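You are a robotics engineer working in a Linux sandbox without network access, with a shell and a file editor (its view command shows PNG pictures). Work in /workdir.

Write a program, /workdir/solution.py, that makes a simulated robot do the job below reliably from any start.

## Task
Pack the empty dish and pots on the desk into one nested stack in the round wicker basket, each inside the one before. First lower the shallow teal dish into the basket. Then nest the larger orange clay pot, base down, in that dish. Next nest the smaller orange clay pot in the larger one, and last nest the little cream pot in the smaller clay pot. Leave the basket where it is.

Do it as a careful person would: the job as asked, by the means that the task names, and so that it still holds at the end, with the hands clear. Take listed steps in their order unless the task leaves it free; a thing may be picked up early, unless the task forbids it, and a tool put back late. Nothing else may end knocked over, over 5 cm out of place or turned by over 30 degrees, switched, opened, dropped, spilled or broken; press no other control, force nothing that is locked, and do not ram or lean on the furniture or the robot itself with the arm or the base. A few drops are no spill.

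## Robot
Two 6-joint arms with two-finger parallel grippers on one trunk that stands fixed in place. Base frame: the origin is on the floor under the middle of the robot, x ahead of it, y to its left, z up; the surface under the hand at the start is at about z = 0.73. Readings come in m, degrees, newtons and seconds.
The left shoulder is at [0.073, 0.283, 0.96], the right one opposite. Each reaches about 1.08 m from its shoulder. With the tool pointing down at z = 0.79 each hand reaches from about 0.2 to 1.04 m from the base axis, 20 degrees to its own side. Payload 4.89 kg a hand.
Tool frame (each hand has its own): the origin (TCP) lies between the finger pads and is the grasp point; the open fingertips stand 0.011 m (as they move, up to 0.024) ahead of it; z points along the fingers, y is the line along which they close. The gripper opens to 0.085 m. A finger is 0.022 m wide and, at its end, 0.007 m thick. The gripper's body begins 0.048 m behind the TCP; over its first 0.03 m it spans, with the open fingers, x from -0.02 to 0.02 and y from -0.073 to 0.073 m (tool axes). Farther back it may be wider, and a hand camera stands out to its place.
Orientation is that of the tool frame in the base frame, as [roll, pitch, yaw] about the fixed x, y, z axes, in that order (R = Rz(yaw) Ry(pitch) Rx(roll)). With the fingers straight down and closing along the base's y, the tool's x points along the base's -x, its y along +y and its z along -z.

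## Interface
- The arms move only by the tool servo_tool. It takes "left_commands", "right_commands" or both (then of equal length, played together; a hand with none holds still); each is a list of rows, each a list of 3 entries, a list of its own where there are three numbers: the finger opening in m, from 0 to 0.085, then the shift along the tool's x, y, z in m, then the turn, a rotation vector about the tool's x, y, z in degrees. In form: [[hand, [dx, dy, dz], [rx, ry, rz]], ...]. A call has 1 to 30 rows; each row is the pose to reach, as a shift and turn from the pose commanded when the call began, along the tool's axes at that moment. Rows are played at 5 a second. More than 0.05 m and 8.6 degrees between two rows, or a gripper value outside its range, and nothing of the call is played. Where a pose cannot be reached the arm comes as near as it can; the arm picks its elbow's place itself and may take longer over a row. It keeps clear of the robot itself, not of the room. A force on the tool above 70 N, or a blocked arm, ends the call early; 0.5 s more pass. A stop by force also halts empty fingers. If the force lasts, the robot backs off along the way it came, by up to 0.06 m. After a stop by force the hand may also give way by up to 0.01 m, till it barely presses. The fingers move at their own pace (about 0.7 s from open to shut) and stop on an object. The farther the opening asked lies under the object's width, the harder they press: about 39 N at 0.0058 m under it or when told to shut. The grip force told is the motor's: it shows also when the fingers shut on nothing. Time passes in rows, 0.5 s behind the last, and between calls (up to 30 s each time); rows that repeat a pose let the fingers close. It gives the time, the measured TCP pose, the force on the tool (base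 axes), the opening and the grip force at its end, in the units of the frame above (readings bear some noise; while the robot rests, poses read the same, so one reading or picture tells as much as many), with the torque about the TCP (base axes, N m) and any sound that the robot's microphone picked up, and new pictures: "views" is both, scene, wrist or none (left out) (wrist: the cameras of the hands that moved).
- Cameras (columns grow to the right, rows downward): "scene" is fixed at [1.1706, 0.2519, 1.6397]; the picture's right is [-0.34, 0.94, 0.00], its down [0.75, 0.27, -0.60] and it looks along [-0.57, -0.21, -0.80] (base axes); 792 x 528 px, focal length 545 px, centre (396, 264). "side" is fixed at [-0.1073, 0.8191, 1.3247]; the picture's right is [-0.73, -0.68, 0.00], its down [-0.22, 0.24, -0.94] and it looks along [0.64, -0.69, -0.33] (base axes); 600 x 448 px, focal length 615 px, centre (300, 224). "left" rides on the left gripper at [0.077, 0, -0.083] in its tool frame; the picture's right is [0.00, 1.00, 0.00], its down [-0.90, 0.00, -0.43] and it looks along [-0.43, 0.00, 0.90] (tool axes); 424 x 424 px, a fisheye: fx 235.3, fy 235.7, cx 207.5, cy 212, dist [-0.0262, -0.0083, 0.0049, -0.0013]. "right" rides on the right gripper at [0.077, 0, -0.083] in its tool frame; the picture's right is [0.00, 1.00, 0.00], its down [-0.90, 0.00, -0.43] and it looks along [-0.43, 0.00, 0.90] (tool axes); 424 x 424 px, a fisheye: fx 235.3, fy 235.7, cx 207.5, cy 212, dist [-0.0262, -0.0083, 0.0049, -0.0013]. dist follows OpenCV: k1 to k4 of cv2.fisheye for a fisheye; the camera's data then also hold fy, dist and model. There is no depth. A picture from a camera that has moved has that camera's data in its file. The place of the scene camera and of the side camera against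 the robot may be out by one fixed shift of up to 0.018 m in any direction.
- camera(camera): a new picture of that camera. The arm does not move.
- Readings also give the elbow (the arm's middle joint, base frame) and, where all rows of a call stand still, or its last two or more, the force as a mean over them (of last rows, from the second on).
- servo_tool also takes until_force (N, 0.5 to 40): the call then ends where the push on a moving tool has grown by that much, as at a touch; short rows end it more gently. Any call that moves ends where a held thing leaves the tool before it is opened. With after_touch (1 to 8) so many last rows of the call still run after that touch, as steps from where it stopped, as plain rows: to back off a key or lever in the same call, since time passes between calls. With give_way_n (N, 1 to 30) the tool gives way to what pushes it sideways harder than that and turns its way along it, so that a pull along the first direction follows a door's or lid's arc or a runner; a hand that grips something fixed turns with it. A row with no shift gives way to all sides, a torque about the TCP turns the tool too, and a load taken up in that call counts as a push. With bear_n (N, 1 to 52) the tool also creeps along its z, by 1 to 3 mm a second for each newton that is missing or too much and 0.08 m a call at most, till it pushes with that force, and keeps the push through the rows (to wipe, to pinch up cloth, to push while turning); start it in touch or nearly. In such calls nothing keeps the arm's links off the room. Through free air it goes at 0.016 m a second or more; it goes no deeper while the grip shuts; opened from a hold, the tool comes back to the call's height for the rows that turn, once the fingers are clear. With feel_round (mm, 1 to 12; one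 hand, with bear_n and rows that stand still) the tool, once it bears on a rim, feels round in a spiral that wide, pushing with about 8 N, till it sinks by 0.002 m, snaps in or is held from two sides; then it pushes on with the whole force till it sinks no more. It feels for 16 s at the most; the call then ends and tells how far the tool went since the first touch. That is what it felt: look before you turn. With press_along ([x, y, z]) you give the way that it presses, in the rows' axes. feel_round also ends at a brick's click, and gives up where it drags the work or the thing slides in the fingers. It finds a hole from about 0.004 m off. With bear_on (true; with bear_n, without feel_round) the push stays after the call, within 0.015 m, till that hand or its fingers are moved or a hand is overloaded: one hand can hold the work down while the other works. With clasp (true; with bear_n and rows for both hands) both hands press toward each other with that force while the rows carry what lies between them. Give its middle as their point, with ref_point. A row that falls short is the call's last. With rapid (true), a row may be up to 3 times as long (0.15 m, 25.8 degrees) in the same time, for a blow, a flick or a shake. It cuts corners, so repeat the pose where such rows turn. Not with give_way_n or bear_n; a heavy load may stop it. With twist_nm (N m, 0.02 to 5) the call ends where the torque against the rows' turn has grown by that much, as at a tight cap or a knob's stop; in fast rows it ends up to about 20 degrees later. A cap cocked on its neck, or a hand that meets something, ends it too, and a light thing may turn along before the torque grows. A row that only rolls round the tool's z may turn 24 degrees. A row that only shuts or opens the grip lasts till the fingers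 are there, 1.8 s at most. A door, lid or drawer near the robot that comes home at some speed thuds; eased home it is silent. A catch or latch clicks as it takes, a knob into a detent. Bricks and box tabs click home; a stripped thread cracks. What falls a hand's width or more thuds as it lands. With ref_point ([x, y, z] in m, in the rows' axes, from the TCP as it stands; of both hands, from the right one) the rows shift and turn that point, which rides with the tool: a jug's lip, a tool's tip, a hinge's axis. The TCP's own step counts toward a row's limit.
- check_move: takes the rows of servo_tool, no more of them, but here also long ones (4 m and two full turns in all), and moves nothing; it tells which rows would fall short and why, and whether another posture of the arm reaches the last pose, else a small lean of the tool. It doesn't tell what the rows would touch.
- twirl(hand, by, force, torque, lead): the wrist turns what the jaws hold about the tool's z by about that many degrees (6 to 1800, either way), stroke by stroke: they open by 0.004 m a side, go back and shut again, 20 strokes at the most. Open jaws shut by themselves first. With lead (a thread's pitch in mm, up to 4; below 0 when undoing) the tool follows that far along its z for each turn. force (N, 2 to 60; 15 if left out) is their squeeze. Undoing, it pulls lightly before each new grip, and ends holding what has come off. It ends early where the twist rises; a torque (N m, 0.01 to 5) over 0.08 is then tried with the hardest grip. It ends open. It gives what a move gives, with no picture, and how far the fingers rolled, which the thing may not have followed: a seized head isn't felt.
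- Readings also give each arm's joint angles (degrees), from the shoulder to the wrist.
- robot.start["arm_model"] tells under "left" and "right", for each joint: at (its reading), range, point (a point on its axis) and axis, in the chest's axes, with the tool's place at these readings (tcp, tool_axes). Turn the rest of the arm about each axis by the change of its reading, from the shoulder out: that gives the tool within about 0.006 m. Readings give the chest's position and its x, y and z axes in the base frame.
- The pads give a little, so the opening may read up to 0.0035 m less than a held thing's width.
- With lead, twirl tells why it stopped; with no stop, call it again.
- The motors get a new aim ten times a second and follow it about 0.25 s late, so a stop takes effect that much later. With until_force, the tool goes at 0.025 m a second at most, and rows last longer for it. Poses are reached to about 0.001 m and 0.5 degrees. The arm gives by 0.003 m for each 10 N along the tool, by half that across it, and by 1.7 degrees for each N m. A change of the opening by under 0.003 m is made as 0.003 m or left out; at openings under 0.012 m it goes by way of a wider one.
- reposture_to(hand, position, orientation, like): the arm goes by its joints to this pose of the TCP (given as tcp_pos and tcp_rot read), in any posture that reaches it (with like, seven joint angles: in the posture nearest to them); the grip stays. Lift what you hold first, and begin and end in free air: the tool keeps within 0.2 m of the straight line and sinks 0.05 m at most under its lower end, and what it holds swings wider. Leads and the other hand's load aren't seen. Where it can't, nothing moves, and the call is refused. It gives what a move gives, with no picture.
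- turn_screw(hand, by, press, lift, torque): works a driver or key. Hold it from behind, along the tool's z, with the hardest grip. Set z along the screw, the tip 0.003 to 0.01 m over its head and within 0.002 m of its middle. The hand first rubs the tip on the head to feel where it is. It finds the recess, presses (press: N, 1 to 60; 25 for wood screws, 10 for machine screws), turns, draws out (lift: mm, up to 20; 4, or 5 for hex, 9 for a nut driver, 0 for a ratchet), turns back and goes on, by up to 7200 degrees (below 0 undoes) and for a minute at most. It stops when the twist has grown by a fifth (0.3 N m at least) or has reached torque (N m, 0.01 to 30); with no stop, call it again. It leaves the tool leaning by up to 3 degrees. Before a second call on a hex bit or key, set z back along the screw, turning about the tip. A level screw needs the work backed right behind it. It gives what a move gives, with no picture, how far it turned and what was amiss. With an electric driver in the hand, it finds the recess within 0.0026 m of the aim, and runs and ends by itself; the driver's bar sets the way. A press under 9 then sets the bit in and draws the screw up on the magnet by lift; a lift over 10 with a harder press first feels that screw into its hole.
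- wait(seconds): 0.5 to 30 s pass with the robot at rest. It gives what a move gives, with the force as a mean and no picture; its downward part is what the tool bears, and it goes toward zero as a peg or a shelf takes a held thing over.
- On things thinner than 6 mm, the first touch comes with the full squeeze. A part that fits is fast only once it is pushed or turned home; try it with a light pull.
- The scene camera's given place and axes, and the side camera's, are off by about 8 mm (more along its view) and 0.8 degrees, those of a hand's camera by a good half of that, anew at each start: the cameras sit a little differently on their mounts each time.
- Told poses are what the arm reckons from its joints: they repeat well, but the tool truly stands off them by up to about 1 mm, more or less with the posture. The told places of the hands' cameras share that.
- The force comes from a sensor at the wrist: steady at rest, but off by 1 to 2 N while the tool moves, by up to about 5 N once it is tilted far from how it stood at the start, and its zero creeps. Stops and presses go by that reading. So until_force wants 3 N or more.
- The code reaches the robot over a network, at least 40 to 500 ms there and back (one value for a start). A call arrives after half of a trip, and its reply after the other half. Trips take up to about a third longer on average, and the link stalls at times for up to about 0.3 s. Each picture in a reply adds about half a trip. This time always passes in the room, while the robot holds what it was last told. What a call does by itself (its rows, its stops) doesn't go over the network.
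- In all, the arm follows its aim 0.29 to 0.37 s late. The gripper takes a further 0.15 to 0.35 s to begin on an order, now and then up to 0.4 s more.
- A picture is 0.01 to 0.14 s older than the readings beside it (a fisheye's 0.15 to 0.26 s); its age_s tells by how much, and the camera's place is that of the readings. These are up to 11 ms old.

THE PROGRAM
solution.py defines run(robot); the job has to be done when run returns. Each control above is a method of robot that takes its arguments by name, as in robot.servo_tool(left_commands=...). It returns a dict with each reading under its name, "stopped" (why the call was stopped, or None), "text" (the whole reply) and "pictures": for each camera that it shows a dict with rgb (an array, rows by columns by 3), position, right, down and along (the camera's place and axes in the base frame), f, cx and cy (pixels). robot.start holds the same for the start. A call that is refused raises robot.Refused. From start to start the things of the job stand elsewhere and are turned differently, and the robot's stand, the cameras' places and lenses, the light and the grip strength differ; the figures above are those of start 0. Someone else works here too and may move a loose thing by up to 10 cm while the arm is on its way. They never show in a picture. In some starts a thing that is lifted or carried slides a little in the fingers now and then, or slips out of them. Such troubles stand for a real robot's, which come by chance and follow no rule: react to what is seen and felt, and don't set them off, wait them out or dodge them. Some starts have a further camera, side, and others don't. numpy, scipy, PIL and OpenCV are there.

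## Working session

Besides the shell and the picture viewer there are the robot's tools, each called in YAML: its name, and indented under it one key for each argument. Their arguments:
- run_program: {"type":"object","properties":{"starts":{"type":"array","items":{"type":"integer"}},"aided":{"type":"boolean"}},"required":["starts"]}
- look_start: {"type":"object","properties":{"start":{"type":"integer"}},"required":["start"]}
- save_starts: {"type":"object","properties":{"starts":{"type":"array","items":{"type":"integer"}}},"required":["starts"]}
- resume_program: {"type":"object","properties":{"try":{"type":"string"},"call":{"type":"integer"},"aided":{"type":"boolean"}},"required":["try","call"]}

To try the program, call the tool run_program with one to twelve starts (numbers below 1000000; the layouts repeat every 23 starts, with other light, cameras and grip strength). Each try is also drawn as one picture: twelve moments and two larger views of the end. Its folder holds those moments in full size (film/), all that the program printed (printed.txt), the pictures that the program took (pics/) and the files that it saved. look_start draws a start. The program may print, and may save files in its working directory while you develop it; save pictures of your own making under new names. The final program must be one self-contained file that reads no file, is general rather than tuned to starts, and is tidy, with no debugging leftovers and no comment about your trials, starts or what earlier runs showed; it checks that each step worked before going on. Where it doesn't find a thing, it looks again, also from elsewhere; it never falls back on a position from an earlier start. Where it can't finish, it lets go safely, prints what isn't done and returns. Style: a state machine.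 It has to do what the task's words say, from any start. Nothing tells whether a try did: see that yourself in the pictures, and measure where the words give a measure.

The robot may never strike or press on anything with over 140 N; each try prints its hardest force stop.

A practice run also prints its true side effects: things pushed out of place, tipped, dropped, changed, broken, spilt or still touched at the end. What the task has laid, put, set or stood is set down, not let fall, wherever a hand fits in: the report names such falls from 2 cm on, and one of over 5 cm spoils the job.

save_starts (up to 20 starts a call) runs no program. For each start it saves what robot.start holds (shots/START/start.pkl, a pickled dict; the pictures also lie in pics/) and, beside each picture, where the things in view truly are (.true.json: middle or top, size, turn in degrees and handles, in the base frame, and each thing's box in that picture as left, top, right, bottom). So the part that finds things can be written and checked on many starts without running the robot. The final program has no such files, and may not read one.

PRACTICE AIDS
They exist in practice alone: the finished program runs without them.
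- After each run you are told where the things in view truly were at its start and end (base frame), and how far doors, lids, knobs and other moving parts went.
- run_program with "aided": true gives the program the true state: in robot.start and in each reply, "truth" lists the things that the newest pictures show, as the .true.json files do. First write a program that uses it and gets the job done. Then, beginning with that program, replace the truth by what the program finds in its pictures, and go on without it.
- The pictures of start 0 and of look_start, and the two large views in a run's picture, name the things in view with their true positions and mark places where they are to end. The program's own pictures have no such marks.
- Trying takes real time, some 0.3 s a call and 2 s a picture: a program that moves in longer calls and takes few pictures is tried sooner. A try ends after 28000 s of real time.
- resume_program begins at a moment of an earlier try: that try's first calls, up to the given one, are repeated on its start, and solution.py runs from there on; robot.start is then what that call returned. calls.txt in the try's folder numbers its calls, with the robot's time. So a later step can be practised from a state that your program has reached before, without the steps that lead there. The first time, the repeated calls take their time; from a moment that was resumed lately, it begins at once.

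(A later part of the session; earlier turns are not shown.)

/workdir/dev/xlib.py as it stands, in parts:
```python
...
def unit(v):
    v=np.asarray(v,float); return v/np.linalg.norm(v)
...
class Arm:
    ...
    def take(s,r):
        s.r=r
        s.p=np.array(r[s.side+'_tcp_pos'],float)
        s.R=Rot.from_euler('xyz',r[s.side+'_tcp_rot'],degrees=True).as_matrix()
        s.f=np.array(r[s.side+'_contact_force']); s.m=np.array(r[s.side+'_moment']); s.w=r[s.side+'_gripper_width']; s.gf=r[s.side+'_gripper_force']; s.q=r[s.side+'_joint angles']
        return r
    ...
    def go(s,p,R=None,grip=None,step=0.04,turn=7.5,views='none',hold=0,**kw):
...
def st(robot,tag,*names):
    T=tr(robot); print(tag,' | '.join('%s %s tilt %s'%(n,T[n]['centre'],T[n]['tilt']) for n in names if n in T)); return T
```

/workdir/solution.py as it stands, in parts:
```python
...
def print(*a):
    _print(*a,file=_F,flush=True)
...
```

```bash
cd /workdir && grep -E "straighten|FAULT|STOP" runs/021_start109/log.txt | cut -c1-200; echo; sed -n '/aim      C/,$p' runs/021_start108/log.txt | head -12 | cut -c1-220; grep -n "straighten" runs/021_start109/log.txt | head -1; sed -n '60,72p' runs/021_start109/calls.txt
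```

```text
FAULT lean L 305 True est 15 true 15 cost 1.4
 68 181.3 straighten L [0.904, -0.042, 0.799] t16 err[0, 3, 0] t10 q0.82/0.91 | B [0.907, -0.05, 0.766] t0 err[-1, 6, -1] t0 w0.0 f[0, 1, 0] 
 75 198.9 straighten L [0.904, -0.042, 0.799] t16 err[0, 2, 0] t11 q0.95/0.93 | B [0.907, -0.05, 0.766] t0 err[-1, 5, -1] t0 w0.0 f[-1, 1, 0] 
 82 216.1 straighten L [0.904, -0.042, 0.799] t16 err[-1, 1, 0] t12 q1.00/0.95 | B [0.907, -0.05, 0.766] t0 err[-2, 3, -1] t0 w0.0 f[-1, 1, 0] 
FAULT lean S 287 True est 17 true 16 cost 0.5
113 307.7 straighten L [0.903, -0.042, 0.799] t16 err[-1, -1, 0] t15 q1.00/0.91 | B [0.906, -0.05, 0.765] t0 err[-2, 0, 0] t0 w0.0 f[0, 1, 0] 
120 325.0 straighten L [0.903, -0.042, 0.799] t16 err[-1, -2, 0] t15 q0.99/0.95 | B [0.906, -0.05, 0.765] t0 err[-2, -1, 0] t0 w0.0 f[-1, 1, 0] 
127 342.0 straighten L [0.903, -0.042, 0.799] t16 err[-1, -2, 0] t16 q1.00/0.93 | B [0.906, -0.05, 0.765] t0 err[-3, -2, 0] t0 w0.0 f[-1, 1, 0] 
FAULT lean C 208 True est 16 true 16 cost 0.0
158 429.4 straighten L [0.911, -0.038, 0.799] t16 err[-1, -1, 0] t16 q1.00/0.84 | B [0.913, -0.046, 0.765] t0 err[-2, -1, 0] t0 w0.0 f[-1, 1, 0] 
165 446.8 straighten L [0.913, -0.049, 0.801] t4 err[0, 0, 0] t3 q0.96/0.61 | B [0.914, -0.05, 0.765] t0 err[-1, 0, 0] t0 w0.0 f[-1, 2, 0] 

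139 339.1 aim      C [0.744, -0.006, 0.903] t7 err[2, 1, 1] t8 q0.72/0.65 | S [0.751, 0.006, 0.797] t9 err[4, 1, -3] t8 q1.00/0.68 w50.9 f[0, 0, -3] 
140 344.0 lower    C [0.751, 0.005, 0.814] t7 err[1, 0, 1] t8 | S [0.751, 0.006, 0.797] t9 err[4, 1, -3] t8 w50.9 f[0, 0, -4] dz 19.5
143 355.0 release  C [0.751, 0.005, 0.893] t7 err[1, 0, -78] t8 | S [0.752, 0.006, 0.876] t9 err[3, 1, -82] t8 w52.3 f[0, 0, -6] 
cream pot: the cream pot is not seen where it should be
146 358.6 check    C [0.711, 0.004, 0.943] t7 err[43, 3, -148] t9 q0.16/0.69 | S [0.712, 0.006, 0.926] t9 err[42, 1, -132] t9 w52.3 f[0, 0, -6] 
163 412.5 search   C [0.417, -0.48, 1.05] t0 err[33, -86, -285] t0 q0.00/0.00 w85.2 f[0, 1, 0] 
163 412.5 plan      w85.2 f[0, 1, 0] right cost 0.01 side 1 tooltilt 0 roll -9 hosts 4
cream pot: the cream pot is not seen where it should be
166 431.1 approach C [0.448, -0.566, 0.846] t2 err[2, 0, -81] t0 q0.14/1.00 w58.8 f[0, -1, -5] 
cream pot: the cream pot cannot be found
183 480.2 search   C [0.417, -0.48, 1.053] t3 err[33, -86, -288] t0 q0.57/0.29 w85.2 f[1, 1, 0] 
183 480.2 give_up  C [0.417, -0.48, 1.053] t3 err[33, -86, -288] t0 w85.2 f[1, 1, 0] 
21: 68 181.3 straighten L [0.904, -0.042, 0.799] t16 err[0, 3, 0] t10 q0.82/0.91 | B [0.907, -0.05, 0.766] t0 err[-1, 6, -1] t0 w0.0 f[0, 1, 0] 
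60 153.4 s camera
61 160.7 s servo_tool
62 167.5 s servo_tool
63 172.2 s servo_tool
64 174.8 s servo_tool
65 177.2 s servo_tool
66 179.4 s servo_tool
67 181.3 s servo_tool
68 181.6 s camera
69 185.2 s servo_tool
70 190.1 s servo_tool
71 192.4 s servo_tool
72 194.8 s servo_tool
```

View /workdir/runs/021_start108/film.png

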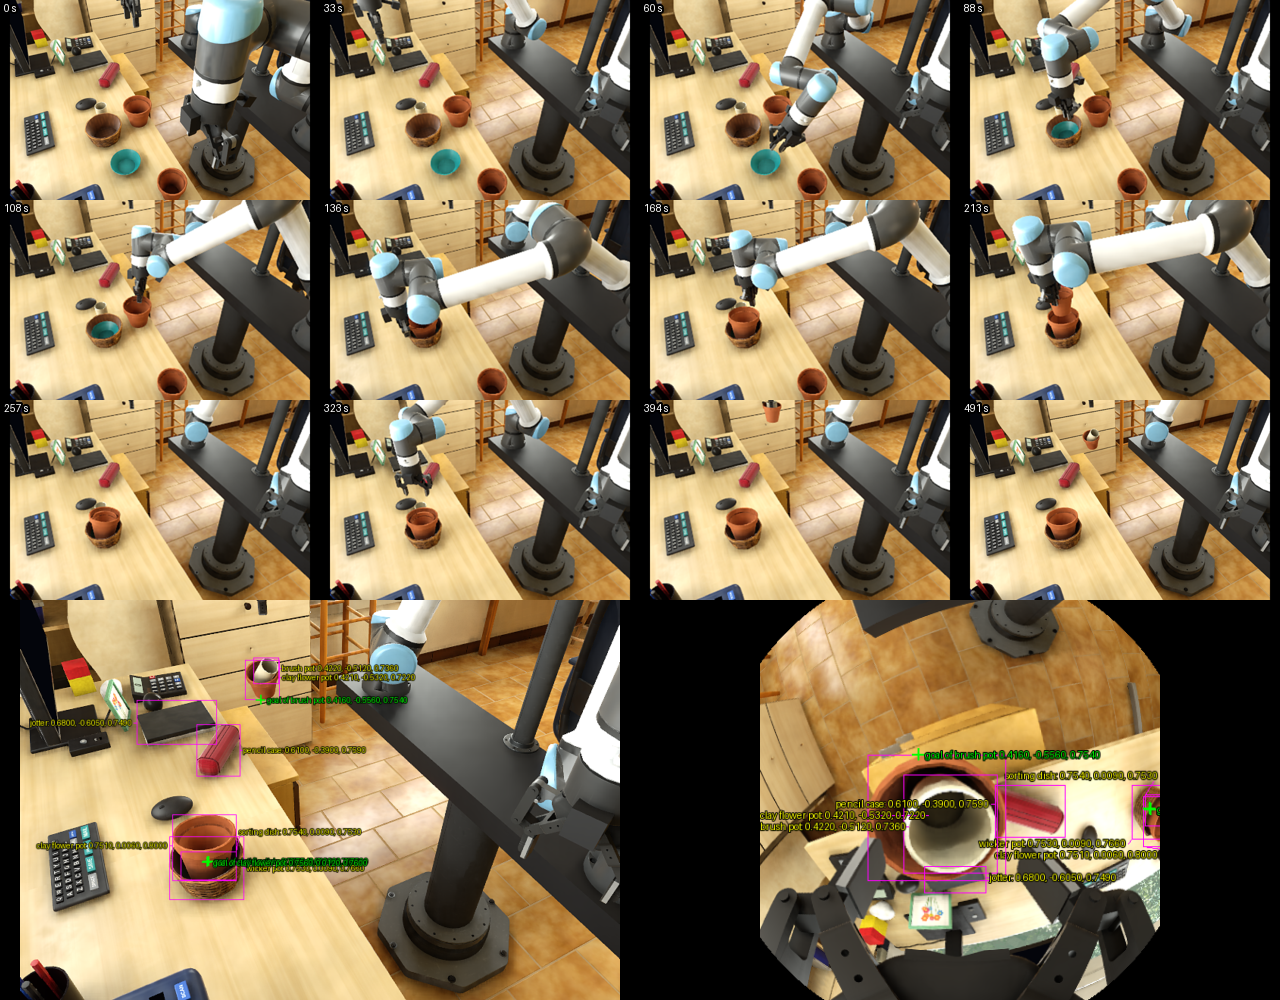

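```bash
cd /workdir && cat > dev/x8.py <<'EOF'
def run(robot):
    arms=[Arm(robot,s) for s in ('left','right')]
    a=min(arms,key=lambda a:a.w); a.grip=0
    T=st(robot,'before','large','basket'); d=np.array(T['basket']['centre'])-a.p; d[2]=0; d=unit(d); p0=a.p.copy()
    for far in (0.035,0.042,0.049,0.056,0.063):
        a.go(p0+d*far+[0,0,0.012],step=0.005,hold=2); T=st(robot,'push %.3f f %s'%(far,a.f),'large','basket')
        a.go(p0,step=0.005,hold=2); T=st(robot,'    back','large','basket')
        if T['large']['tilt']<5: break
    for k in range(3):
        r=a.take(robot.wait(seconds=1)); print(r[a.side+'_mean force'],a.f)
        a.go(a.p+[0,0,0.03],hold=2); print('   moved',a.r.get(a.side+'_mean force'),a.f)
EOF
cat dev/xlib.py dev/x8.py > solution.py
```

```text
(no output)
```

resume_program:
  try: "021_start109"
  call: 63
  aided: true

```text
start 109: the program ran to its end; ended at 222 s after 27 calls; force stops 0; side effects: none; picture: runs/022_start109/film.png
truly, at the start (base frame, m): sorting dish middle [0.762, 0.332, 0.748], turned -164.0 degrees; wicker pot middle [0.905, -0.043, 0.766], turned 46.0 degrees; clay flower pot middle [0.716, -0.201, 0.781], turned 160.0 degrees; clay flower pot middle [0.69, 0.2, 0.771], turned -90.0 degrees; brush pot middle [0.793, 0.128, 0.765], turned 132.0 degrees; pencil case middle [0.71, -0.39, 0.759]; computer mouse middle [0.879, -0.224, 0.747], turned -86.0 degrees
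truly, at the end (base frame, m): sorting dish middle [0.915, -0.081, 0.753], turned -166.0 degrees; wicker pot middle [0.915, -0.08, 0.766], turned 44.0 degrees; clay flower pot middle [0.913, -0.072, 0.799], turned 138.0 degrees; clay flower pot middle [0.69, 0.2, 0.771], turned -90.0 degrees; brush pot middle [0.793, 0.128, 0.765], turned 132.0 degrees; printer scan key middle [0.957, 0.338, 0.922], slid to -0.0 (shut 0.0, open 0.002); keyboard space key middle [1.073, -0.072, 0.746], slid to -0.0 (shut 0.0, open 0.002); pen middle [1.138, 0.176, 0.807], turned -90.0 degrees; keyboard z key middle [1.099, -0.063, 0.746], slid to -0.0 (shut 0.0, open 0.002); keyboard x key middle [1.099, -0.082, 0.746], slid to -0.0 (shut 0.0, open 0.002); printer copy key middle [0.957, 0.374, 0.922], slid to -0.0 (shut 0.0, open 0.002); keyboard save key middle [1.073, -0.124, 0.746], slid to -0.0 (shut 0.0, open 0.002); keyboard a key middle [1.118, -0.059, 0.746], slid to -0.0 (shut 0.0, open 0.002); keyboard c key middle [1.099, -0.101, 0.746], slid to -0.0 (shut 0.0, open 0.002); pen middle [1.15, 0.206, 0.807], turned -90.0 degrees; keyboard s key middle [1.118, -0.078, 0.746], slid to -0.0 (shut 0.0, open 0.002)
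truly, parts that move: printer scan key slides from 0 (shut) to 2 (open) mm: -0 at the start, -0 to -0 on the way, -0 at the end; printer copy key slides from 0 (shut) to 2 (open) mm: -0 at the start, -0 to -0 on the way, -0 at the end; printer power key slides from 0 (shut) to 2 (open) mm: -0 at the start, -0 to -0 on the way, -0 at the end; ink hatch turns from 0 (shut) to 95 (open) degrees: -0 at the start, -0 to -0 on the way, -0 at the end; printer output flap turns from 0 (shut) to 90 (open) degrees: 0 at the start, 0 to 0 on the way, 0 at the end; keyboard mail key slides from 0 (shut) to 2 (open) mm: -0 at the start, -0 to -0 on the way, -0 at the end; keyboard print key slides from 0 (shut) to 2 (open) mm: -0 at the start, -0 to -0 on the way, -0 at the end; keyboard space key slides from 0 (shut) to 2 (open) mm: -0 at the start, -0 to -0 on the way, -0 at the end
before large [0.902, -0.033, 0.799] tilt 15 | basket [0.905, -0.041, 0.766] tilt 0
push 0.035 f [-1.8  2.5  1. ] large [0.906, -0.049, 0.801] tilt 11 | basket [0.908, -0.053, 0.765] tilt 0
    back large [0.905, -0.045, 0.799] tilt 16 | basket [0.908, -0.053, 0.766] tilt 0
push 0.042 f [-1.8  4.5  2.4] large [0.907, -0.051, 0.8] tilt 14 | basket [0.909, -0.058, 0.765] tilt 0
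    back large [0.906, -0.05, 0.799] tilt 16 | basket [0.909, -0.058, 0.766] tilt 0
push 0.049 f [-1.7  3.4  1.7] large [0.909, -0.057, 0.799] tilt 16 | basket [0.911, -0.065, 0.765] tilt 0
    back large [0.908, -0.057, 0.799] tilt 16 | basket [0.911, -0.065, 0.766] tilt 0
push 0.056 f [-2.3  4.1  2.7] large [0.911, -0.064, 0.799] tilt 16 | basket [0.913, -0.072, 0.766] tilt 0
    back large [0.911, -0.064, 0.799] tilt 16 | basket [0.913, -0.072, 0.766] tilt 0
push 0.063 f [-0.7  3.4  1.7] large [0.913, -0.073, 0.8] tilt 14 | basket [0.915, -0.08, 0.766] tilt 0
    back large [0.913, -0.072, 0.799] tilt 16 | basket [0.915, -0.08, 0.766] tilt 0
[-0.53, 0.35, 0.0] [-0.7  0.2  0. ]
   moved [-0.8, 1.25, -0.21] [-0.6  1.1 -0.8]
[-0.72, 1.02, -0.52] [-0.7  1.2 -0.6]
   moved [-1.05, 1.12, 0.12] [-0.8  1.  -0.3]
[-0.86, 0.96, -0.21] [-1.   0.9 -0.3]
   moved [-1.12, 1.1, -0.5] [-1.1  0.9 -0.9]
```

```bash
cd /workdir && cat dev/build.sh && wc -l dev/src/*.py && cat dev/src/10_geometry.py
```

```text
#!/bin/bash
cd /workdir; cat dev/src/*.py > solution.py
[ "$1" = log ] && cat dev/log.py >> solution.py
[ -n "$2" ] && { echo "_FAULT=dict($2)" >> solution.py; cat dev/fault.py >> solution.py; }
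python3 -m py_compile solution.py && rm -rf __pycache__; wc -l solution.py
  232 dev/src/10_geometry.py
  304 dev/src/20_vision.py
   47 dev/src/25_room.py
   90 dev/src/30_arm.py
  181 dev/src/35_eyes.py
  115 dev/src/40_plan.py
  380 dev/src/50_job.py
 1349 total
"""Nest the dish, the two clay pots and the cream pot in the wicker basket.

A pose is a 4 x 4 matrix in the base frame. A vessel's frame sits in the middle
of its mouth, with z pointing out of it. Lengths are in metres, angles in degrees.
"""
from dataclasses import dataclass
from enum import Enum, auto
from itertools import combinations_with_replacement, product

import cv2
import numpy as np
from scipy import ndimage
from scipy.optimize import least_squares
from scipy.spatial.transform import Rotation

DESK = 0.73
UP = np.array([0.0, 0.0, 1.0])


# ---------------------------------------------------------------- geometry

def shift(x=0.0, y=0.0, z=0.0):
    pose = np.eye(4)
    pose[:3, 3] = x, y, z
    return pose


def turn(x=0.0, y=0.0, z=0.0):
    """The pose that turns by a rotation vector."""
    pose = np.eye(4)
    pose[:3, :3] = Rotation.from_rotvec([x, y, z], degrees=True).as_matrix()
    return pose


def turn_of(pose):
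    return Rotation.from_matrix(pose[..., :3, :3]).as_rotvec(degrees=True)


def inv(pose):
    return np.linalg.inv(pose)


def carry(pose, points):
    """Points given in a pose's frame, in the frame that the pose is given in."""
    return points @ np.swapaxes(pose[..., :3, :3], -1, -2) + pose[..., None, :3, 3]


def raised(pose, by):
    return shift(z=by) @ pose


def along(pose, frame, by):
    """A pose shifted along the axis of a frame."""
    return shift(*by * frame[:3, 2]) @ pose


def about(pose, pivot, motion):
    """A pose after a motion that is given in a pivot's frame."""
    return pivot @ motion @ inv(pivot) @ pose


def at_height(pose, z):
    return raised(pose, z - pose[2, 3])


def apart(a, b):
    """The level distance between two poses."""
    return float(np.linalg.norm(a[:2, 3] - b[:2, 3]))


def tilt(pose):
    return float(np.degrees(np.arccos(np.clip(pose[2, 2], -1, 1))))


def is_lying(pose):
    return tilt(pose) > 45


def yaw(pose):
    return float(np.degrees(np.arctan2(-pose[0, 1], pose[1, 1])))


def spun(pose, angle):
    """A pose turned about the vertical through it."""
    return about(pose, shift(*pose[:3, 3]), turn(z=angle))


def blend(a, b, shares):
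    """Poses at these shares of the straight way from a to b. The turn about the vertical is
    made apart from the rest, so that the wrist never winds up and a held pot stays upright."""
    swing = yaw(b) - yaw(a)
    rest = turn_of(inv(a) @ spun(b, -swing))
    return np.array([shift(*share * (b - a)[:3, 3]) @ spun(a @ turn(*share * rest), share * swing)
                     for share in shares])


def steps(a, b, length, angle):
    """How many steps of at most this length and angle lead from a to b."""
    swing = yaw(b) - yaw(a)
    turning = abs(swing) + np.linalg.norm(turn_of(inv(a) @ spun(b, -swing)))
    return max(1, int(np.ceil(max(np.linalg.norm((b - a)[:3, 3]) / length, turning / angle))))


def ramp(value, zero, one):
    return np.clip((value - zero) / (one - zero), 0, 1)


def unit(vectors):
    return vectors / (np.linalg.norm(vectors, axis=-1, keepdims=True) + 1e-12)


def ring(count):
    angle = np.linspace(0, 2 * np.pi, count, endpoint=False)
    return np.stack([np.cos(angle), np.sin(angle), 0 * angle], -1)


DOWN = turn(y=180)  # fingers straight down, camera on the robot's side


# ---------------------------------------------------------------- the things

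@dataclass(frozen=True)
class Vessel:
    name: str
    colour: str
    outline: tuple         # (radius, depth under the rim), from the rim to the base
    mouth: float           # inner radius at the rim
    wall: float = 0.0      # radius at which the wall is pinched; 0: gripped across
    slope: float = 0.0     # lean of the pinched wall
    bite: float = 0.0      # how far the fingertips go past the rim
    approach: float = 0.0  # finger opening on the way in
    held: tuple = ()       # least and most finger opening while it is held
    loosen: float = 0.0    # how much wider the fingers open to let it go
    seat: float = 0.0      # height of its rim over the rim of the one it rests in
    dip: float = 1.0       # how far under that rim the fingertips have room

    @property
    def radius(self):
        return self.outline[0][0]

    @property
    def height(self):
        return self.outline[-1][1]

    @property
    def drums(self):
        return tuple(zip(self.outline[::2], self.outline[1::2]))

    def hull(self, count):
        """Points round its outside."""
        return np.concatenate([radius * ring(count) - depth * UP for radius, depth in self.outline])

    def rocker(self, pose):
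        """The frame about which it rocks when it stands in another vessel."""
        return pose @ shift(z=-0.8 * self.height)

    def righted(self, pose):
        return shift(*self.rocker(pose)[:3, 3]) @ inv(self.rocker(np.eye(4)))

    def on_desk(self, x, y, attitude=np.eye(4)):
        return shift(x, y, DESK - carry(attitude, self.hull(24))[:, 2].min()) @ attitude


BASKET = Vessel("wicker basket", "wicker", ((0.0725, 0), (0.057, 0.071)), mouth=0.0655)
DISH = Vessel("teal dish", "teal", ((0.0548, 0), (0.034, 0.036)), mouth=0.054,
              wall=0.053, slope=30, bite=0.021, approach=0.026, held=(0.0012, 0.012),
              loosen=0.009, seat=-0.030)
LARGE = Vessel("larger clay pot", "clay",
               ((0.0598, 0), (0.0598, 0.018), (0.0535, 0.0185), (0.0395, 0.103)), mouth=0.055,
               wall=0.056, slope=15, bite=0.028, approach=0.036, held=(0.003, 0.022),
               loosen=0.018, seat=0.081)
SMALL = Vessel("smaller clay pot", "clay",
               ((0.0475, 0), (0.0475, 0.0145), (0.0425, 0.015), (0.0315, 0.082)), mouth=0.044,
               wall=0.0445, slope=15, bite=0.022, approach=0.030, held=(0.003, 0.020),
               loosen=0.010, seat=-0.004, dip=-0.001)
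CREAM = Vessel("cream pot", "cream", ((0.0255, 0), (0.0255, 0.070)), mouth=0.0223,
               bite=0.024, approach=0.078, held=(0.042, 0.057),
               loosen=0.006, seat=-0.005, dip=0.012)
NEST = (BASKET, DISH, LARGE, SMALL, CREAM)


# ---------------------------------------------------------------- the hand

OPEN = 0.085
TIP = np.array([0.011, 0.007])  # half a fingertip's width, and its thickness
FRONT_BALLS = 11  # so many of the hand's balls lie in front of its camera


def fingertip(opening):
    """How far the fingertips stand ahead of the TCP; they swing on a link."""
    return np.sqrt(0.0575 ** 2 - (opening / 2 - 0.0057) ** 2) - 0.033


def tip_corners(opening):
    return np.array([(x * TIP[0], y * (opening / 2 + TIP[1]), fingertip(opening))
                     for x, y in product((-1, 1), repeat=2)])


def hand_balls(opening):
    """Balls (x, y, z, radius in the tool frame) that cover the hand."""
    half, tip = opening / 2, fingertip(opening)
    finger = [(half + 0.005, tip - 0.008, 0.011), (half + 0.007, tip - 0.026, 0.013),
              (half + 0.012, tip - 0.046, 0.019), (0.044 + half / 2, -0.050, 0.015),
              (0.058 + half / 6, -0.074, 0.014)]
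    balls = [(0, side * y, z, r) for side in (-1, 1) for y, z, r in finger]
    balls += [(0, 0, -0.080, 0.040), (0, 0, -0.130, 0.045), (0, 0, -0.180, 0.045),
              (0.088, 0, -0.106, 0.025), (-0.048, 0, -0.107, 0.028)]
    return np.array(balls)


def grasp(vessel, side, lean):
    """The tool's pose in the vessel's frame. The vessel lies toward this side of the
    tool's y, and the tool leans about the line along which it closes."""
    tips = shift(y=-side * vessel.wall) @ turn(x=side * vessel.slope)
    tips = tips @ shift(x=vessel.bite * np.tan(np.radians(lean)) / 2, z=-vessel.bite)
    return tips @ DOWN @ turn(y=-lean) @ shift(z=-fingertip(np.mean(vessel.held)))


def hanging(vessel, pose, tool, opening):
    """The pose of a held vessel, put right where the fingers have closed so far that
    it can only hang by its collar, with the collar's wall flat between them."""
    if vessel.colour != "clay" or opening > vessel.radius - vessel.mouth + 0.0025:
        return pose
    tips = tool @ shift(z=fingertip(opening))
    local = inv(tips) @ pose
    side = np.sign(local[1, 3])
    local = turn(x=np.degrees(np.arctan(local[1, 2] / local[2, 2])) + 4 * side) @ local
    local[1, 3] = side * (vessel.mouth - 0.001)
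    local[2, 3] = max(local[2, 3], 0.004 - vessel.outline[1][1])
    return tips @ local
```

```bash
cd /workdir && cat dev/src/40_plan.py dev/src/50_job.py
```

```text
# ---------------------------------------------------------------- planning

BLOCKED = 100.0  # a cost from here on cannot be carried out
HOPELESS = 110.0  # the same, with a little room for a grip that has turned out differently
SPINS = np.array([turn(z=angle) for angle in range(0, 360, 10)])
DISH_TIP = 28    # the dish goes in far edge first, which leaves room for the outer finger


@dataclass
class Plan:
    arm: Arm
    side: int
    grip: np.ndarray  # the tool in the vessel's frame
    pick: np.ndarray  # the tool's pose at the grasp
    opening: float    # of the fingers on the way in
    cost: float


@dataclass
class Goal:
    seat: np.ndarray  # where the vessel is to rest
    entry: float      # from how far above it is lowered
    hosts: tuple      # what it goes into; nothing on the desk

    def above(self, put):
        return along(put, self.seat, self.entry)

    def release(self, vessel, side, grip):
        """The tool's pose in the seat's frame as the vessel is let go."""
        if vessel is DISH and self.hosts:
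            return shift(y=side * 0.004, z=0.013) @ turn(x=-side * DISH_TIP) @ grip
        return grip


class Planner:
    def __init__(self, arms, room):
        self.arms, self.room = arms, room

    def strain(self, arm, poses, opening, ignore=(), load=None):
        """A cost for each row of poses: it grows as reach and clearance run out."""
        spare, roll, _ = arm.posture(poses)
        spare, roll = spare.min(-1), np.abs(roll).max(-1)
        centres, radii = arm.balls(poses, opening, load)
        gaps = self.room.distance(centres, ignore)
        idle = next(other for other in self.arms if other is not arm)
        for centre, radius in zip(*idle.balls(idle.home, OPEN)):
            gaps = np.minimum(gaps, np.linalg.norm(centres - centre, axis=-1) - radius - 0.04)
        gap = (gaps - radii).min((-1, -2))
        over_desk = (centres[..., 2] - radii).min((-1, -2)) - DESK
        cost = 4 * ramp(spare, 0.04, 0) ** 2 + 5 * ramp(gap, 0.035, 0) ** 2 + (roll / 130) ** 2
        faults = np.maximum(0, [0.006 - spare, -gap, -over_desk, (roll - 140) / 1000]).sum(0)
        return cost + BLOCKED * ((faults > 0) + 10 * faults)

    def best_spin(self, arm, frame, grip, lifts, opening, ignore):
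        """The cheapest tool pose for a grip, turned about the axis of a vessel's frame."""
        poses = frame @ SPINS @ grip
        stack = np.stack([shift(z=lift) @ poses for lift in lifts], 1)
        costs = self.strain(arm, stack, opening, ignore) + 8 * ramp(-poses[:, 2, 2], 0.8, 0) ** 2
        costs += BLOCKED * (poses[:, 1, 1] < -0.9)
        if not is_lying(frame):  # a vessel that sits askew is taken on its high side
            costs += 200 * (poses[:, 2, 3].max() - poses[:, 2, 3])
        return poses[costs.argmin()], costs.min()

    def put(self, arm, vessel, side, grip, goal):
        return self.best_spin(arm, goal.seat, goal.release(vessel, side, grip), (0, goal.entry),
                              vessel.held[1], (vessel, *goal.hosts))

    def transfer(self, vessel, place, goal, ignore=()):
        """The arm and grip that best take a vessel from a place to a goal."""
        leans, opening = (0, 10, 18, 26), vessel.approach
        if is_lying(place):
            leans, opening = (-55, -45, -35, 35, 45, 55), min(opening + 0.016, OPEN)
        plans = []
        for arm, side, lean in product(self.arms, (1, -1) if vessel.wall else (1,), leans):
            grip = grasp(vessel, side, lean)
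            pick, take = self.best_spin(arm, place, grip, (0, 0.04, 0.09), opening, (vessel, *ignore))
            cost = take + self.put(arm, vessel, side, grip, goal)[1] + min(abs(lean) / 20, 1.5) ** 2
            plans.append(Plan(arm, side, grip, pick, opening, cost))
        return min(plans, key=lambda plan: plan.cost)

    def push(self, pose):
        """The arm and the tool's poses (clear, before, after) that best push the
        leaning larger pot upright with shut fingers, and their cost."""
        way, options = unit(pose[:3, 2] * (1, 1, 0)), []
        before, after = (rim[:3, 3] + LARGE.radius * unit(way - (way @ rim[:3, 2]) * rim[:3, 2])
                         for rim in (pose, LARGE.righted(pose)))
        for arm, spin, lean in product(self.arms, (-45, 0, 45), (0, 12, 24)):
            attitude = turn(y=-lean) @ turn(z=spin) @ DOWN
            beside = way * (np.abs(way @ attitude[:3, :2]) @ TIP)
            poses = np.array([shift(*point + beside) @ attitude @ shift(z=0.012 - fingertip(0))
                              for point in (before + 0.02 * way + 0.09 * UP, before + 0.015 * way, after)])
            cost = self.strain(arm, poses[None], 0, NEST)[0] + (lean / 20) ** 2
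            options.append((arm, poses, cost))
        return min(options, key=lambda option: option[2])

    def free_spots(self, vessel, stands):
        """Clear places on the desk, between those where vessels have stood."""
        for (a, b), share in product(combinations_with_replacement(stands, 2), (0.33, 0.67)):
            seat = vessel.on_desk(*(a + share * (b - a))[:2, 3])
            if self.room.distance(carry(seat, vessel.hull(8)), [vessel]).min() > 0.03:
                yield Goal(seat, 0.05, ())

    def route(self, arm, goal, floor, ignore=(), load=None):
        """The cheapest of several ways from where the tool is to a goal, no lower than a floor."""
        options = []
        for rise, back in product((0, 0.03, 0.06, 0.10, 0.16), (0, 0.08, 0.18)):
            first, last = (at_height(pose, max(pose[2, 3], floor + rise)) for pose in (arm.pose, goal))
            middle = shift(x=-back) @ blend(first, last, [0.5])[0]
            shares = np.linspace(0, 1, 9)
            poses = np.concatenate([blend(first, middle, shares), blend(middle, last, shares)])
            cost = self.strain(arm, poses[None], arm.opening, ignore, load)[0] + 6 * rise + 4 * back
            options.append((cost, [first, middle, last, goal] if back else [first, last, goal]))
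        return min(options, key=lambda option: option[0])[1]


# ---------------------------------------------------------------- the job

class State(Enum):
    SURVEY = auto()
    SELECT = auto()
    SEARCH = auto()
    STRAIGHTEN = auto()
    PLAN = auto()
    APPROACH = auto()
    GRIP = auto()
    LIFT = auto()
    CARRY = auto()
    AIM = auto()
    LOWER = auto()
    RELEASE = auto()
    CHECK = auto()
    LOST = auto()
    SET_DOWN = auto()
    RELOCATE = auto()
    GIVE_UP = auto()
    FINISH = auto()
    DONE = auto()


# x, y toward the arm's own side, z, and the turn toward that side
LOOKOUTS = ((0.68, 0.22, 1.04, -75), (0.80, 0.22, 1.10, 0), (0.74, 0.02, 1.04, 75), (0.64, 0.10, 1.02, 0))
TRAVEL = DESK + 0.18  # the empty hand crosses the desk no lower than this
HOVER = 0.08
MOST_LEAN = 8         # of the stack
MOST_VISITS = 9       # to one state, for one vessel


class Job:
    """The state machine. Each state is the method of its name and returns the next state."""

    def __init__(self, robot):
        self.robot = robot
        self.arms = [Arm(robot, side) for side in ("left", "right")]
        self.room, self.stack = Room(), [BASKET]
        self.places = self.room.places
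        self.eyes = Eyes(robot, self.room, self.stack)
        self.planner = Planner(self.arms, self.room)
        self.stands = []      # where vessels have stood on the desk
        self.vessel = None    # the one that is being nested
        self.missing = []     # those that have to be searched for
        self.choice = None    # the plan for taking it
        self.goal = None
        self.origin = None    # where it was taken from
        self.held = None      # the tool in its frame, while it is held
        self.put = None       # the tool's pose for letting it go
        self.trouble = ""
        self.visits = {}

    def run(self):
        state = State.SURVEY
        while state is not State.DONE:
            self.visits[state] = self.visits.get(state, 0) + 1
            if self.visits[state] > MOST_VISITS and state not in (State.GIVE_UP, State.FINISH):
                state = self.fail(State.GIVE_UP, f"too many attempts to {state.name.lower()}")
            try:
                state = getattr(self, state.name.lower())()
            except self.robot.Refused as refusal:
                ending = state in (State.GIVE_UP, State.FINISH)
                state = self.fail(State.DONE if ending else State.GIVE_UP, f"refused: {refusal}")
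        left = [vessel.name for vessel in NEST if vessel not in self.stack]
        print(f"Not nested: {', '.join(left)} ({self.trouble})." if left else "All are nested in the basket.")
        if self.lean() > MOST_LEAN:
            print(f"The stack still leans by {self.lean():.0f} degrees.")

    # ---- helpers

    def fail(self, state, trouble):
        self.trouble = trouble
        print(f"{self.vessel.name if self.vessel else 'survey'}: {trouble}")
        return state

    def miss(self, vessel):
        vessel = self.eyes.face() if vessel in self.stack else vessel
        if vessel not in self.missing:
            self.missing.append(vessel)
        return self.fail(State.SEARCH if self.held is None else State.SET_DOWN,
                         f"the {vessel.name} is not seen where it should be")

    def mishap(self, trouble):
        """Something went wrong with a vessel in the hand."""
        if self.is_holding():
            return self.fail(State.SET_DOWN, trouble)
        return self.fail(State.LOST, "it is not in the fingers")

    def lookouts(self, arm):
        return [shift(x, y * arm.outward, z) @ turn(z=angle * arm.outward) @ DOWN
                for x, y, z, angle in LOOKOUTS]

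    def travel(self, pose, opening=OPEN):
        self.arm.grip = opening
        return self.arm.move(*self.planner.route(self.arm, pose, TRAVEL))

    def use(self, arm):
        if arm is not self.arm:
            self.travel(self.arm.home)
            self.arm = arm

    def lean(self):
        return tilt(self.places[LARGE]) if LARGE in self.stack else 0

    def seat_in_stack(self):
        vessel = self.vessel
        seat = self.places[self.stack[-1]] @ shift(z=vessel.seat)
        if vessel is LARGE:
            seat = shift(*(seat @ shift(z=-vessel.height))[:3, 3]) @ shift(z=vessel.height)
        top = max(self.places[member][2, 3] for member in self.stack)
        return Goal(seat, top + 0.018 + vessel.height - seat[2, 3], tuple(self.stack))

    def is_holding(self):
        least, most = self.vessel.held
        return least < self.arm.opening < most

    def see_held(self, view):
        """Measure how the vessel hangs in the fingers; True where it is there."""
        seen = self.eyes.in_hand(self.vessel, self.arm.pose @ inv(self.held), view, self.arm)
        if seen.good:
            self.held = inv(seen.pose) @ self.arm.pose
            self.places[self.vessel] = seen.pose
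        return seen.good and self.is_holding()

    def held_move(self, *way, step=0.03):
        arrived = self.arm.move(*way, step=step)
        self.places[self.vessel] = self.arm.pose @ inv(self.held)
        return arrived and self.is_holding()

    def bring(self, goal):
        """Carry the held vessel to above a goal; True where it got there."""
        vessel = self.vessel
        self.put, cost = self.planner.put(self.arm, vessel, self.choice.side, self.held, goal)
        if cost > HOPELESS:
            return False
        above, load = goal.above(self.put), carry(inv(self.held), vessel.hull(8))
        return self.held_move(*self.planner.route(self.arm, above, above[2, 3], [vessel], load))

    def let_go(self):
        arm = self.arm
        arm.set_fingers(arm.opening + self.vessel.loosen)
        self.held = None
        arm.move(raised(arm.pose, 0.03), step=0.006)
        arm.move(raised(arm.pose, HOVER - 0.03))

    def stand_on_desk(self):
        """Stand the held vessel where planned, else as near as can be to where it was taken."""
        vessel = self.vessel
        goals = sorted(self.planner.free_spots(vessel, self.stands),
                       key=lambda goal: apart(goal.seat, self.origin))
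        for goal in ([] if self.goal.hosts else [self.goal]) + goals[:8]:
            if self.bring(goal) or not self.is_holding():
                break
        if self.is_holding():
            lowest = carry(self.arm.pose @ inv(self.held), vessel.hull(24))[:, 2].min()
            self.arm.feel(raised(self.arm.pose, DESK - 0.01 - lowest))
        self.places[vessel] = self.arm.pose @ inv(self.held)
        self.let_go()

    def is_seated(self, pose):
        local = inv(self.seat_in_stack().seat) @ pose
        return apart(local, np.eye(4)) < 0.014 and -0.018 < local[2, 3] < 0.012 and tilt(local) < 12

    # ---- states

    def survey(self):
        """Look over the desk with both hands, calibrate their cameras and map the room."""
        shots = [(arm.side, self.robot.start["pictures"][arm.side], arm.pose, arm.opening)
                 for arm in self.arms]
        self.arms[1].move(self.arms[1].home)
        for arm in self.arms:
            for pose in self.lookouts(arm):
                arm.move(pose)
                shots.append(self.eyes.shoot(arm))
            if not arm.move(arm.home):
                return self.fail(State.GIVE_UP, f"the {arm.side} arm is blocked")
        self.eyes.guess_places([self.eyes.develop(shot) for shot in shots])
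        self.eyes.calibrate(shots)
        self.room.carve([self.eyes.develop(shot) for shot in shots])
        self.stands = list(self.places.values())
        self.missing = [vessel for vessel in NEST if vessel not in self.places]
        return State.SELECT

    def select(self):
        """First find what is missing and right a stack that leans, then take the next vessel."""
        if self.missing:
            return State.SEARCH
        if self.lean() > MOST_LEAN and self.visits.get(State.STRAIGHTEN, 0) < 3:
            return State.STRAIGHTEN
        if len(self.stack) == len(NEST):
            return State.FINISH
        self.vessel = NEST[len(self.stack)]
        return State.PLAN

    def search(self):
        """Look for a missing vessel from the lookouts of one arm, then of the other."""
        vessel = self.missing.pop(0)
        may_lie = vessel is not DISH and vessel not in self.stack
        for arm in sorted(self.arms, key=lambda arm: arm is not self.arm):
            self.use(arm)
            views = []
            for pose in self.lookouts(arm):
                self.travel(pose)
                views.append(self.eyes.look(arm))
            if self.eyes.find(vessel, views, {False, may_lie}):
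                return State.SELECT
        return self.fail(State.GIVE_UP, f"the {vessel.name} cannot be found")

    def straighten(self):
        """Push the larger pot, which rocks in the dish, upright by its rim, and look again."""
        arm, (clear, before, after), cost = self.planner.push(self.places[LARGE])
        if cost >= BLOCKED:
            return self.fail(State.SELECT, "no hand can reach the leaning stack")
        self.use(arm)
        if self.travel(clear, 0):
            if arm.feel(before) < 0.004:
                arm.feel(after, force=6)
                arm.move(before, step=0.01)
            arm.move(clear)
        arm.move(shift(*(self.places[BASKET] - clear)[:2, 3]) @ clear)
        return State.SELECT if self.eyes.follow(self.eyes.look(arm), LARGE) else self.miss(LARGE)

    def plan(self):
        """Choose arm and grip; go by way of a free spot where no one grip will do."""
        vessel, place, final = self.vessel, self.places[self.vessel], self.seat_in_stack()
        around = self.stack if self.eyes.over_basket(place) else ()
        self.goal, self.choice = final, self.planner.transfer(vessel, place, final, around)
        if self.choice.cost >= BLOCKED or is_lying(place):
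            options = []
            for goal in self.planner.free_spots(vessel, self.stands):
                first = self.planner.transfer(vessel, place, goal, around)
                onward = self.planner.transfer(vessel, goal.seat, final)
                options.append((first.cost + onward.cost + 5 * apart(place, goal.seat), goal, first))
            if not options or min(cost for cost, _, _ in options) >= BLOCKED:
                return self.fail(State.GIVE_UP, "no hand can reach it clear of other things")
            _, self.goal, self.choice = min(options, key=lambda option: option[0])
        self.origin = place
        return State.APPROACH

    def approach(self):
        """Come down to the grasp in two stages, looking again at each."""
        vessel, pick = self.vessel, self.choice.pick
        self.use(self.choice.arm)
        for stage in range(2):
            if not (self.arm.move(pick @ shift(z=-0.035)) if stage
                    else self.travel(raised(pick, HOVER), self.choice.opening)):
                return self.fail(State.PLAN, "the hand did not get there")
            if not self.eyes.follow(self.eyes.look(self.arm), vessel):
                return self.miss(vessel)
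            place = self.places[vessel]
            pick = place @ inv(self.origin) @ self.choice.pick
            if steps(pick, self.choice.pick, 0.012, 10) > 1:
                return self.fail(State.PLAN, "it has been moved")
        self.choice.pick, self.origin = pick, place
        if not is_lying(place):
            self.stands.append(place)
        return State.GRIP

    def grip(self):
        arm = self.arm
        if arm.feel(self.choice.pick) > 0.004:
            arm.move(self.choice.pick @ shift(z=-0.04))
            return self.fail(State.PLAN, "the fingers met something")
        self.held = self.choice.grip
        arm.set_fingers(0)
        return State.LIFT if self.is_holding() else self.fail(State.LOST, "the fingers missed it")

    def lift(self):
        if not self.held_move(raised(self.arm.pose, 0.025), step=0.01):
            return self.mishap("it did not come up")
        seen = self.see_held(self.eyes.look(self.arm))
        if self.is_holding() and not self.goal.hosts:
            return State.SET_DOWN
        return State.CARRY if seen else self.mishap("it does not hang as it should")

    def carry(self):
        return State.AIM if self.bring(self.goal) else self.mishap("it did not get there")

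    def aim(self):
        """Look at the held vessel and at the stack, and line them up."""
        vessel, view = self.vessel, self.eyes.look(self.arm)
        if not self.see_held(view):
            return self.mishap("it does not hang as it should")
        host, before = self.stack[-1], self.goal.seat
        view.clear = view.without(vessel, self.places[vessel])
        if not self.eyes.follow(view, host, skip=vessel):
            return self.miss(host)
        if self.lean() > 1.5 * MOST_LEAN and State.STRAIGHTEN not in self.visits:
            return self.mishap("the stack leans")
        if host is not self.eyes.face():
            self.eyes.refine(host, view)
        self.goal = self.seat_in_stack()
        if apart(before, self.goal.seat) > 0.02:
            return self.fail(State.CARRY, "the stack has been moved")
        grip = self.goal.release(vessel, self.choice.side, self.held)
        spin = yaw(inv(self.goal.seat) @ self.put) - yaw(grip)
        self.put = self.goal.seat @ turn(z=spin) @ grip
        above = self.goal.above(self.put)
        if steps(self.arm.pose, above, 0.02, 12) > 1:
            return self.fail(State.CARRY, "it has slid in the fingers")
        far_off = steps(self.arm.pose, above, 0.008, 5) > 1
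        if not self.held_move(above, step=0.015):
            return self.mishap("it did not get there")
        return State.AIM if far_off else State.LOWER

    def lower(self):
        """Go down until the vessel bears, or as far as the fingers have room to open."""
        vessel, arm, above, seat = self.vessel, self.arm, self.arm.pose, self.goal.seat
        end = along(self.put, seat, -0.004 if vessel is DISH else -0.008)
        tips = carry(inv(self.places[self.stack[-1]]) @ end, tip_corners(arm.opening + vessel.loosen))
        short = arm.feel(along(end, seat, max(0, -vessel.dip - tips[:, 2].min())))
        self.places[vessel] = expected = arm.pose @ inv(self.held)
        if vessel in (DISH, LARGE):  # the others are guided by the pot that they go into
            self.see_held(self.eyes.look(arm))
        if not self.is_holding():
            return self.mishap("it came out of the fingers")
        slid = steps(expected, self.places[vessel], 0.012, 7) > 1
        if short < 0.018 and not slid:
            return State.RELEASE
        trouble = "it has slid in the fingers" if slid else "it caught on the way down"
        if self.held_move(above, step=0.015) and self.visits[State.LOWER] % 2:
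            return self.fail(State.AIM, trouble)
        return self.mishap(trouble)

    def release(self):
        self.let_go()
        return State.CHECK

    def check(self):
        """See that the vessel rests upright in its seat, if need be from a second viewpoint."""
        vessel, sightings = self.vessel, []
        for second in (False, True):
            if second:
                self.arm.move(shift(x=-0.04, z=0.05) @ self.arm.pose)
            view = self.eyes.look(self.arm)
            self.places[vessel] = self.seat_in_stack().seat
            self.eyes.follow(view, self.stack[-1], skip=vessel)
            seen = self.eyes.in_seat(vessel, self.seat_in_stack().seat, view)
            if seen.good and self.is_seated(seen.pose):
                self.places[vessel] = seen.pose
                self.stack.append(vessel)
                self.visits.clear()
                return State.SELECT
            sightings.append(seen)
        best = max(sightings, key=lambda seen: seen.support * seen.good)
        if not best.good:
            return self.miss(vessel)
        self.places[vessel] = best.pose
        return self.fail(State.PLAN, "it sits askew")

    def lost(self):
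        """The fingers are empty: open them and draw back."""
        self.let_go()
        return State.CHECK if self.eyes.over_basket(self.places[self.vessel]) else State.RELOCATE

    def set_down(self):
        self.stand_on_desk()
        return State.RELOCATE

    def relocate(self):
        """See where on the desk the vessel has come to rest."""
        vessel, last = self.vessel, self.places[self.vessel]
        self.places[vessel] = vessel.on_desk(*last[:2, 3])
        return State.SELECT if self.eyes.follow(self.eyes.look(self.arm), vessel) else self.miss(vessel)

    def give_up(self):
        if self.held is not None:
            self.stand_on_desk()
        return State.FINISH

    def finish(self):
        if self.room.gaps is not None:
            self.travel(self.arm.home)
        return State.DONE


def run(robot):
    Job(robot).run()
```

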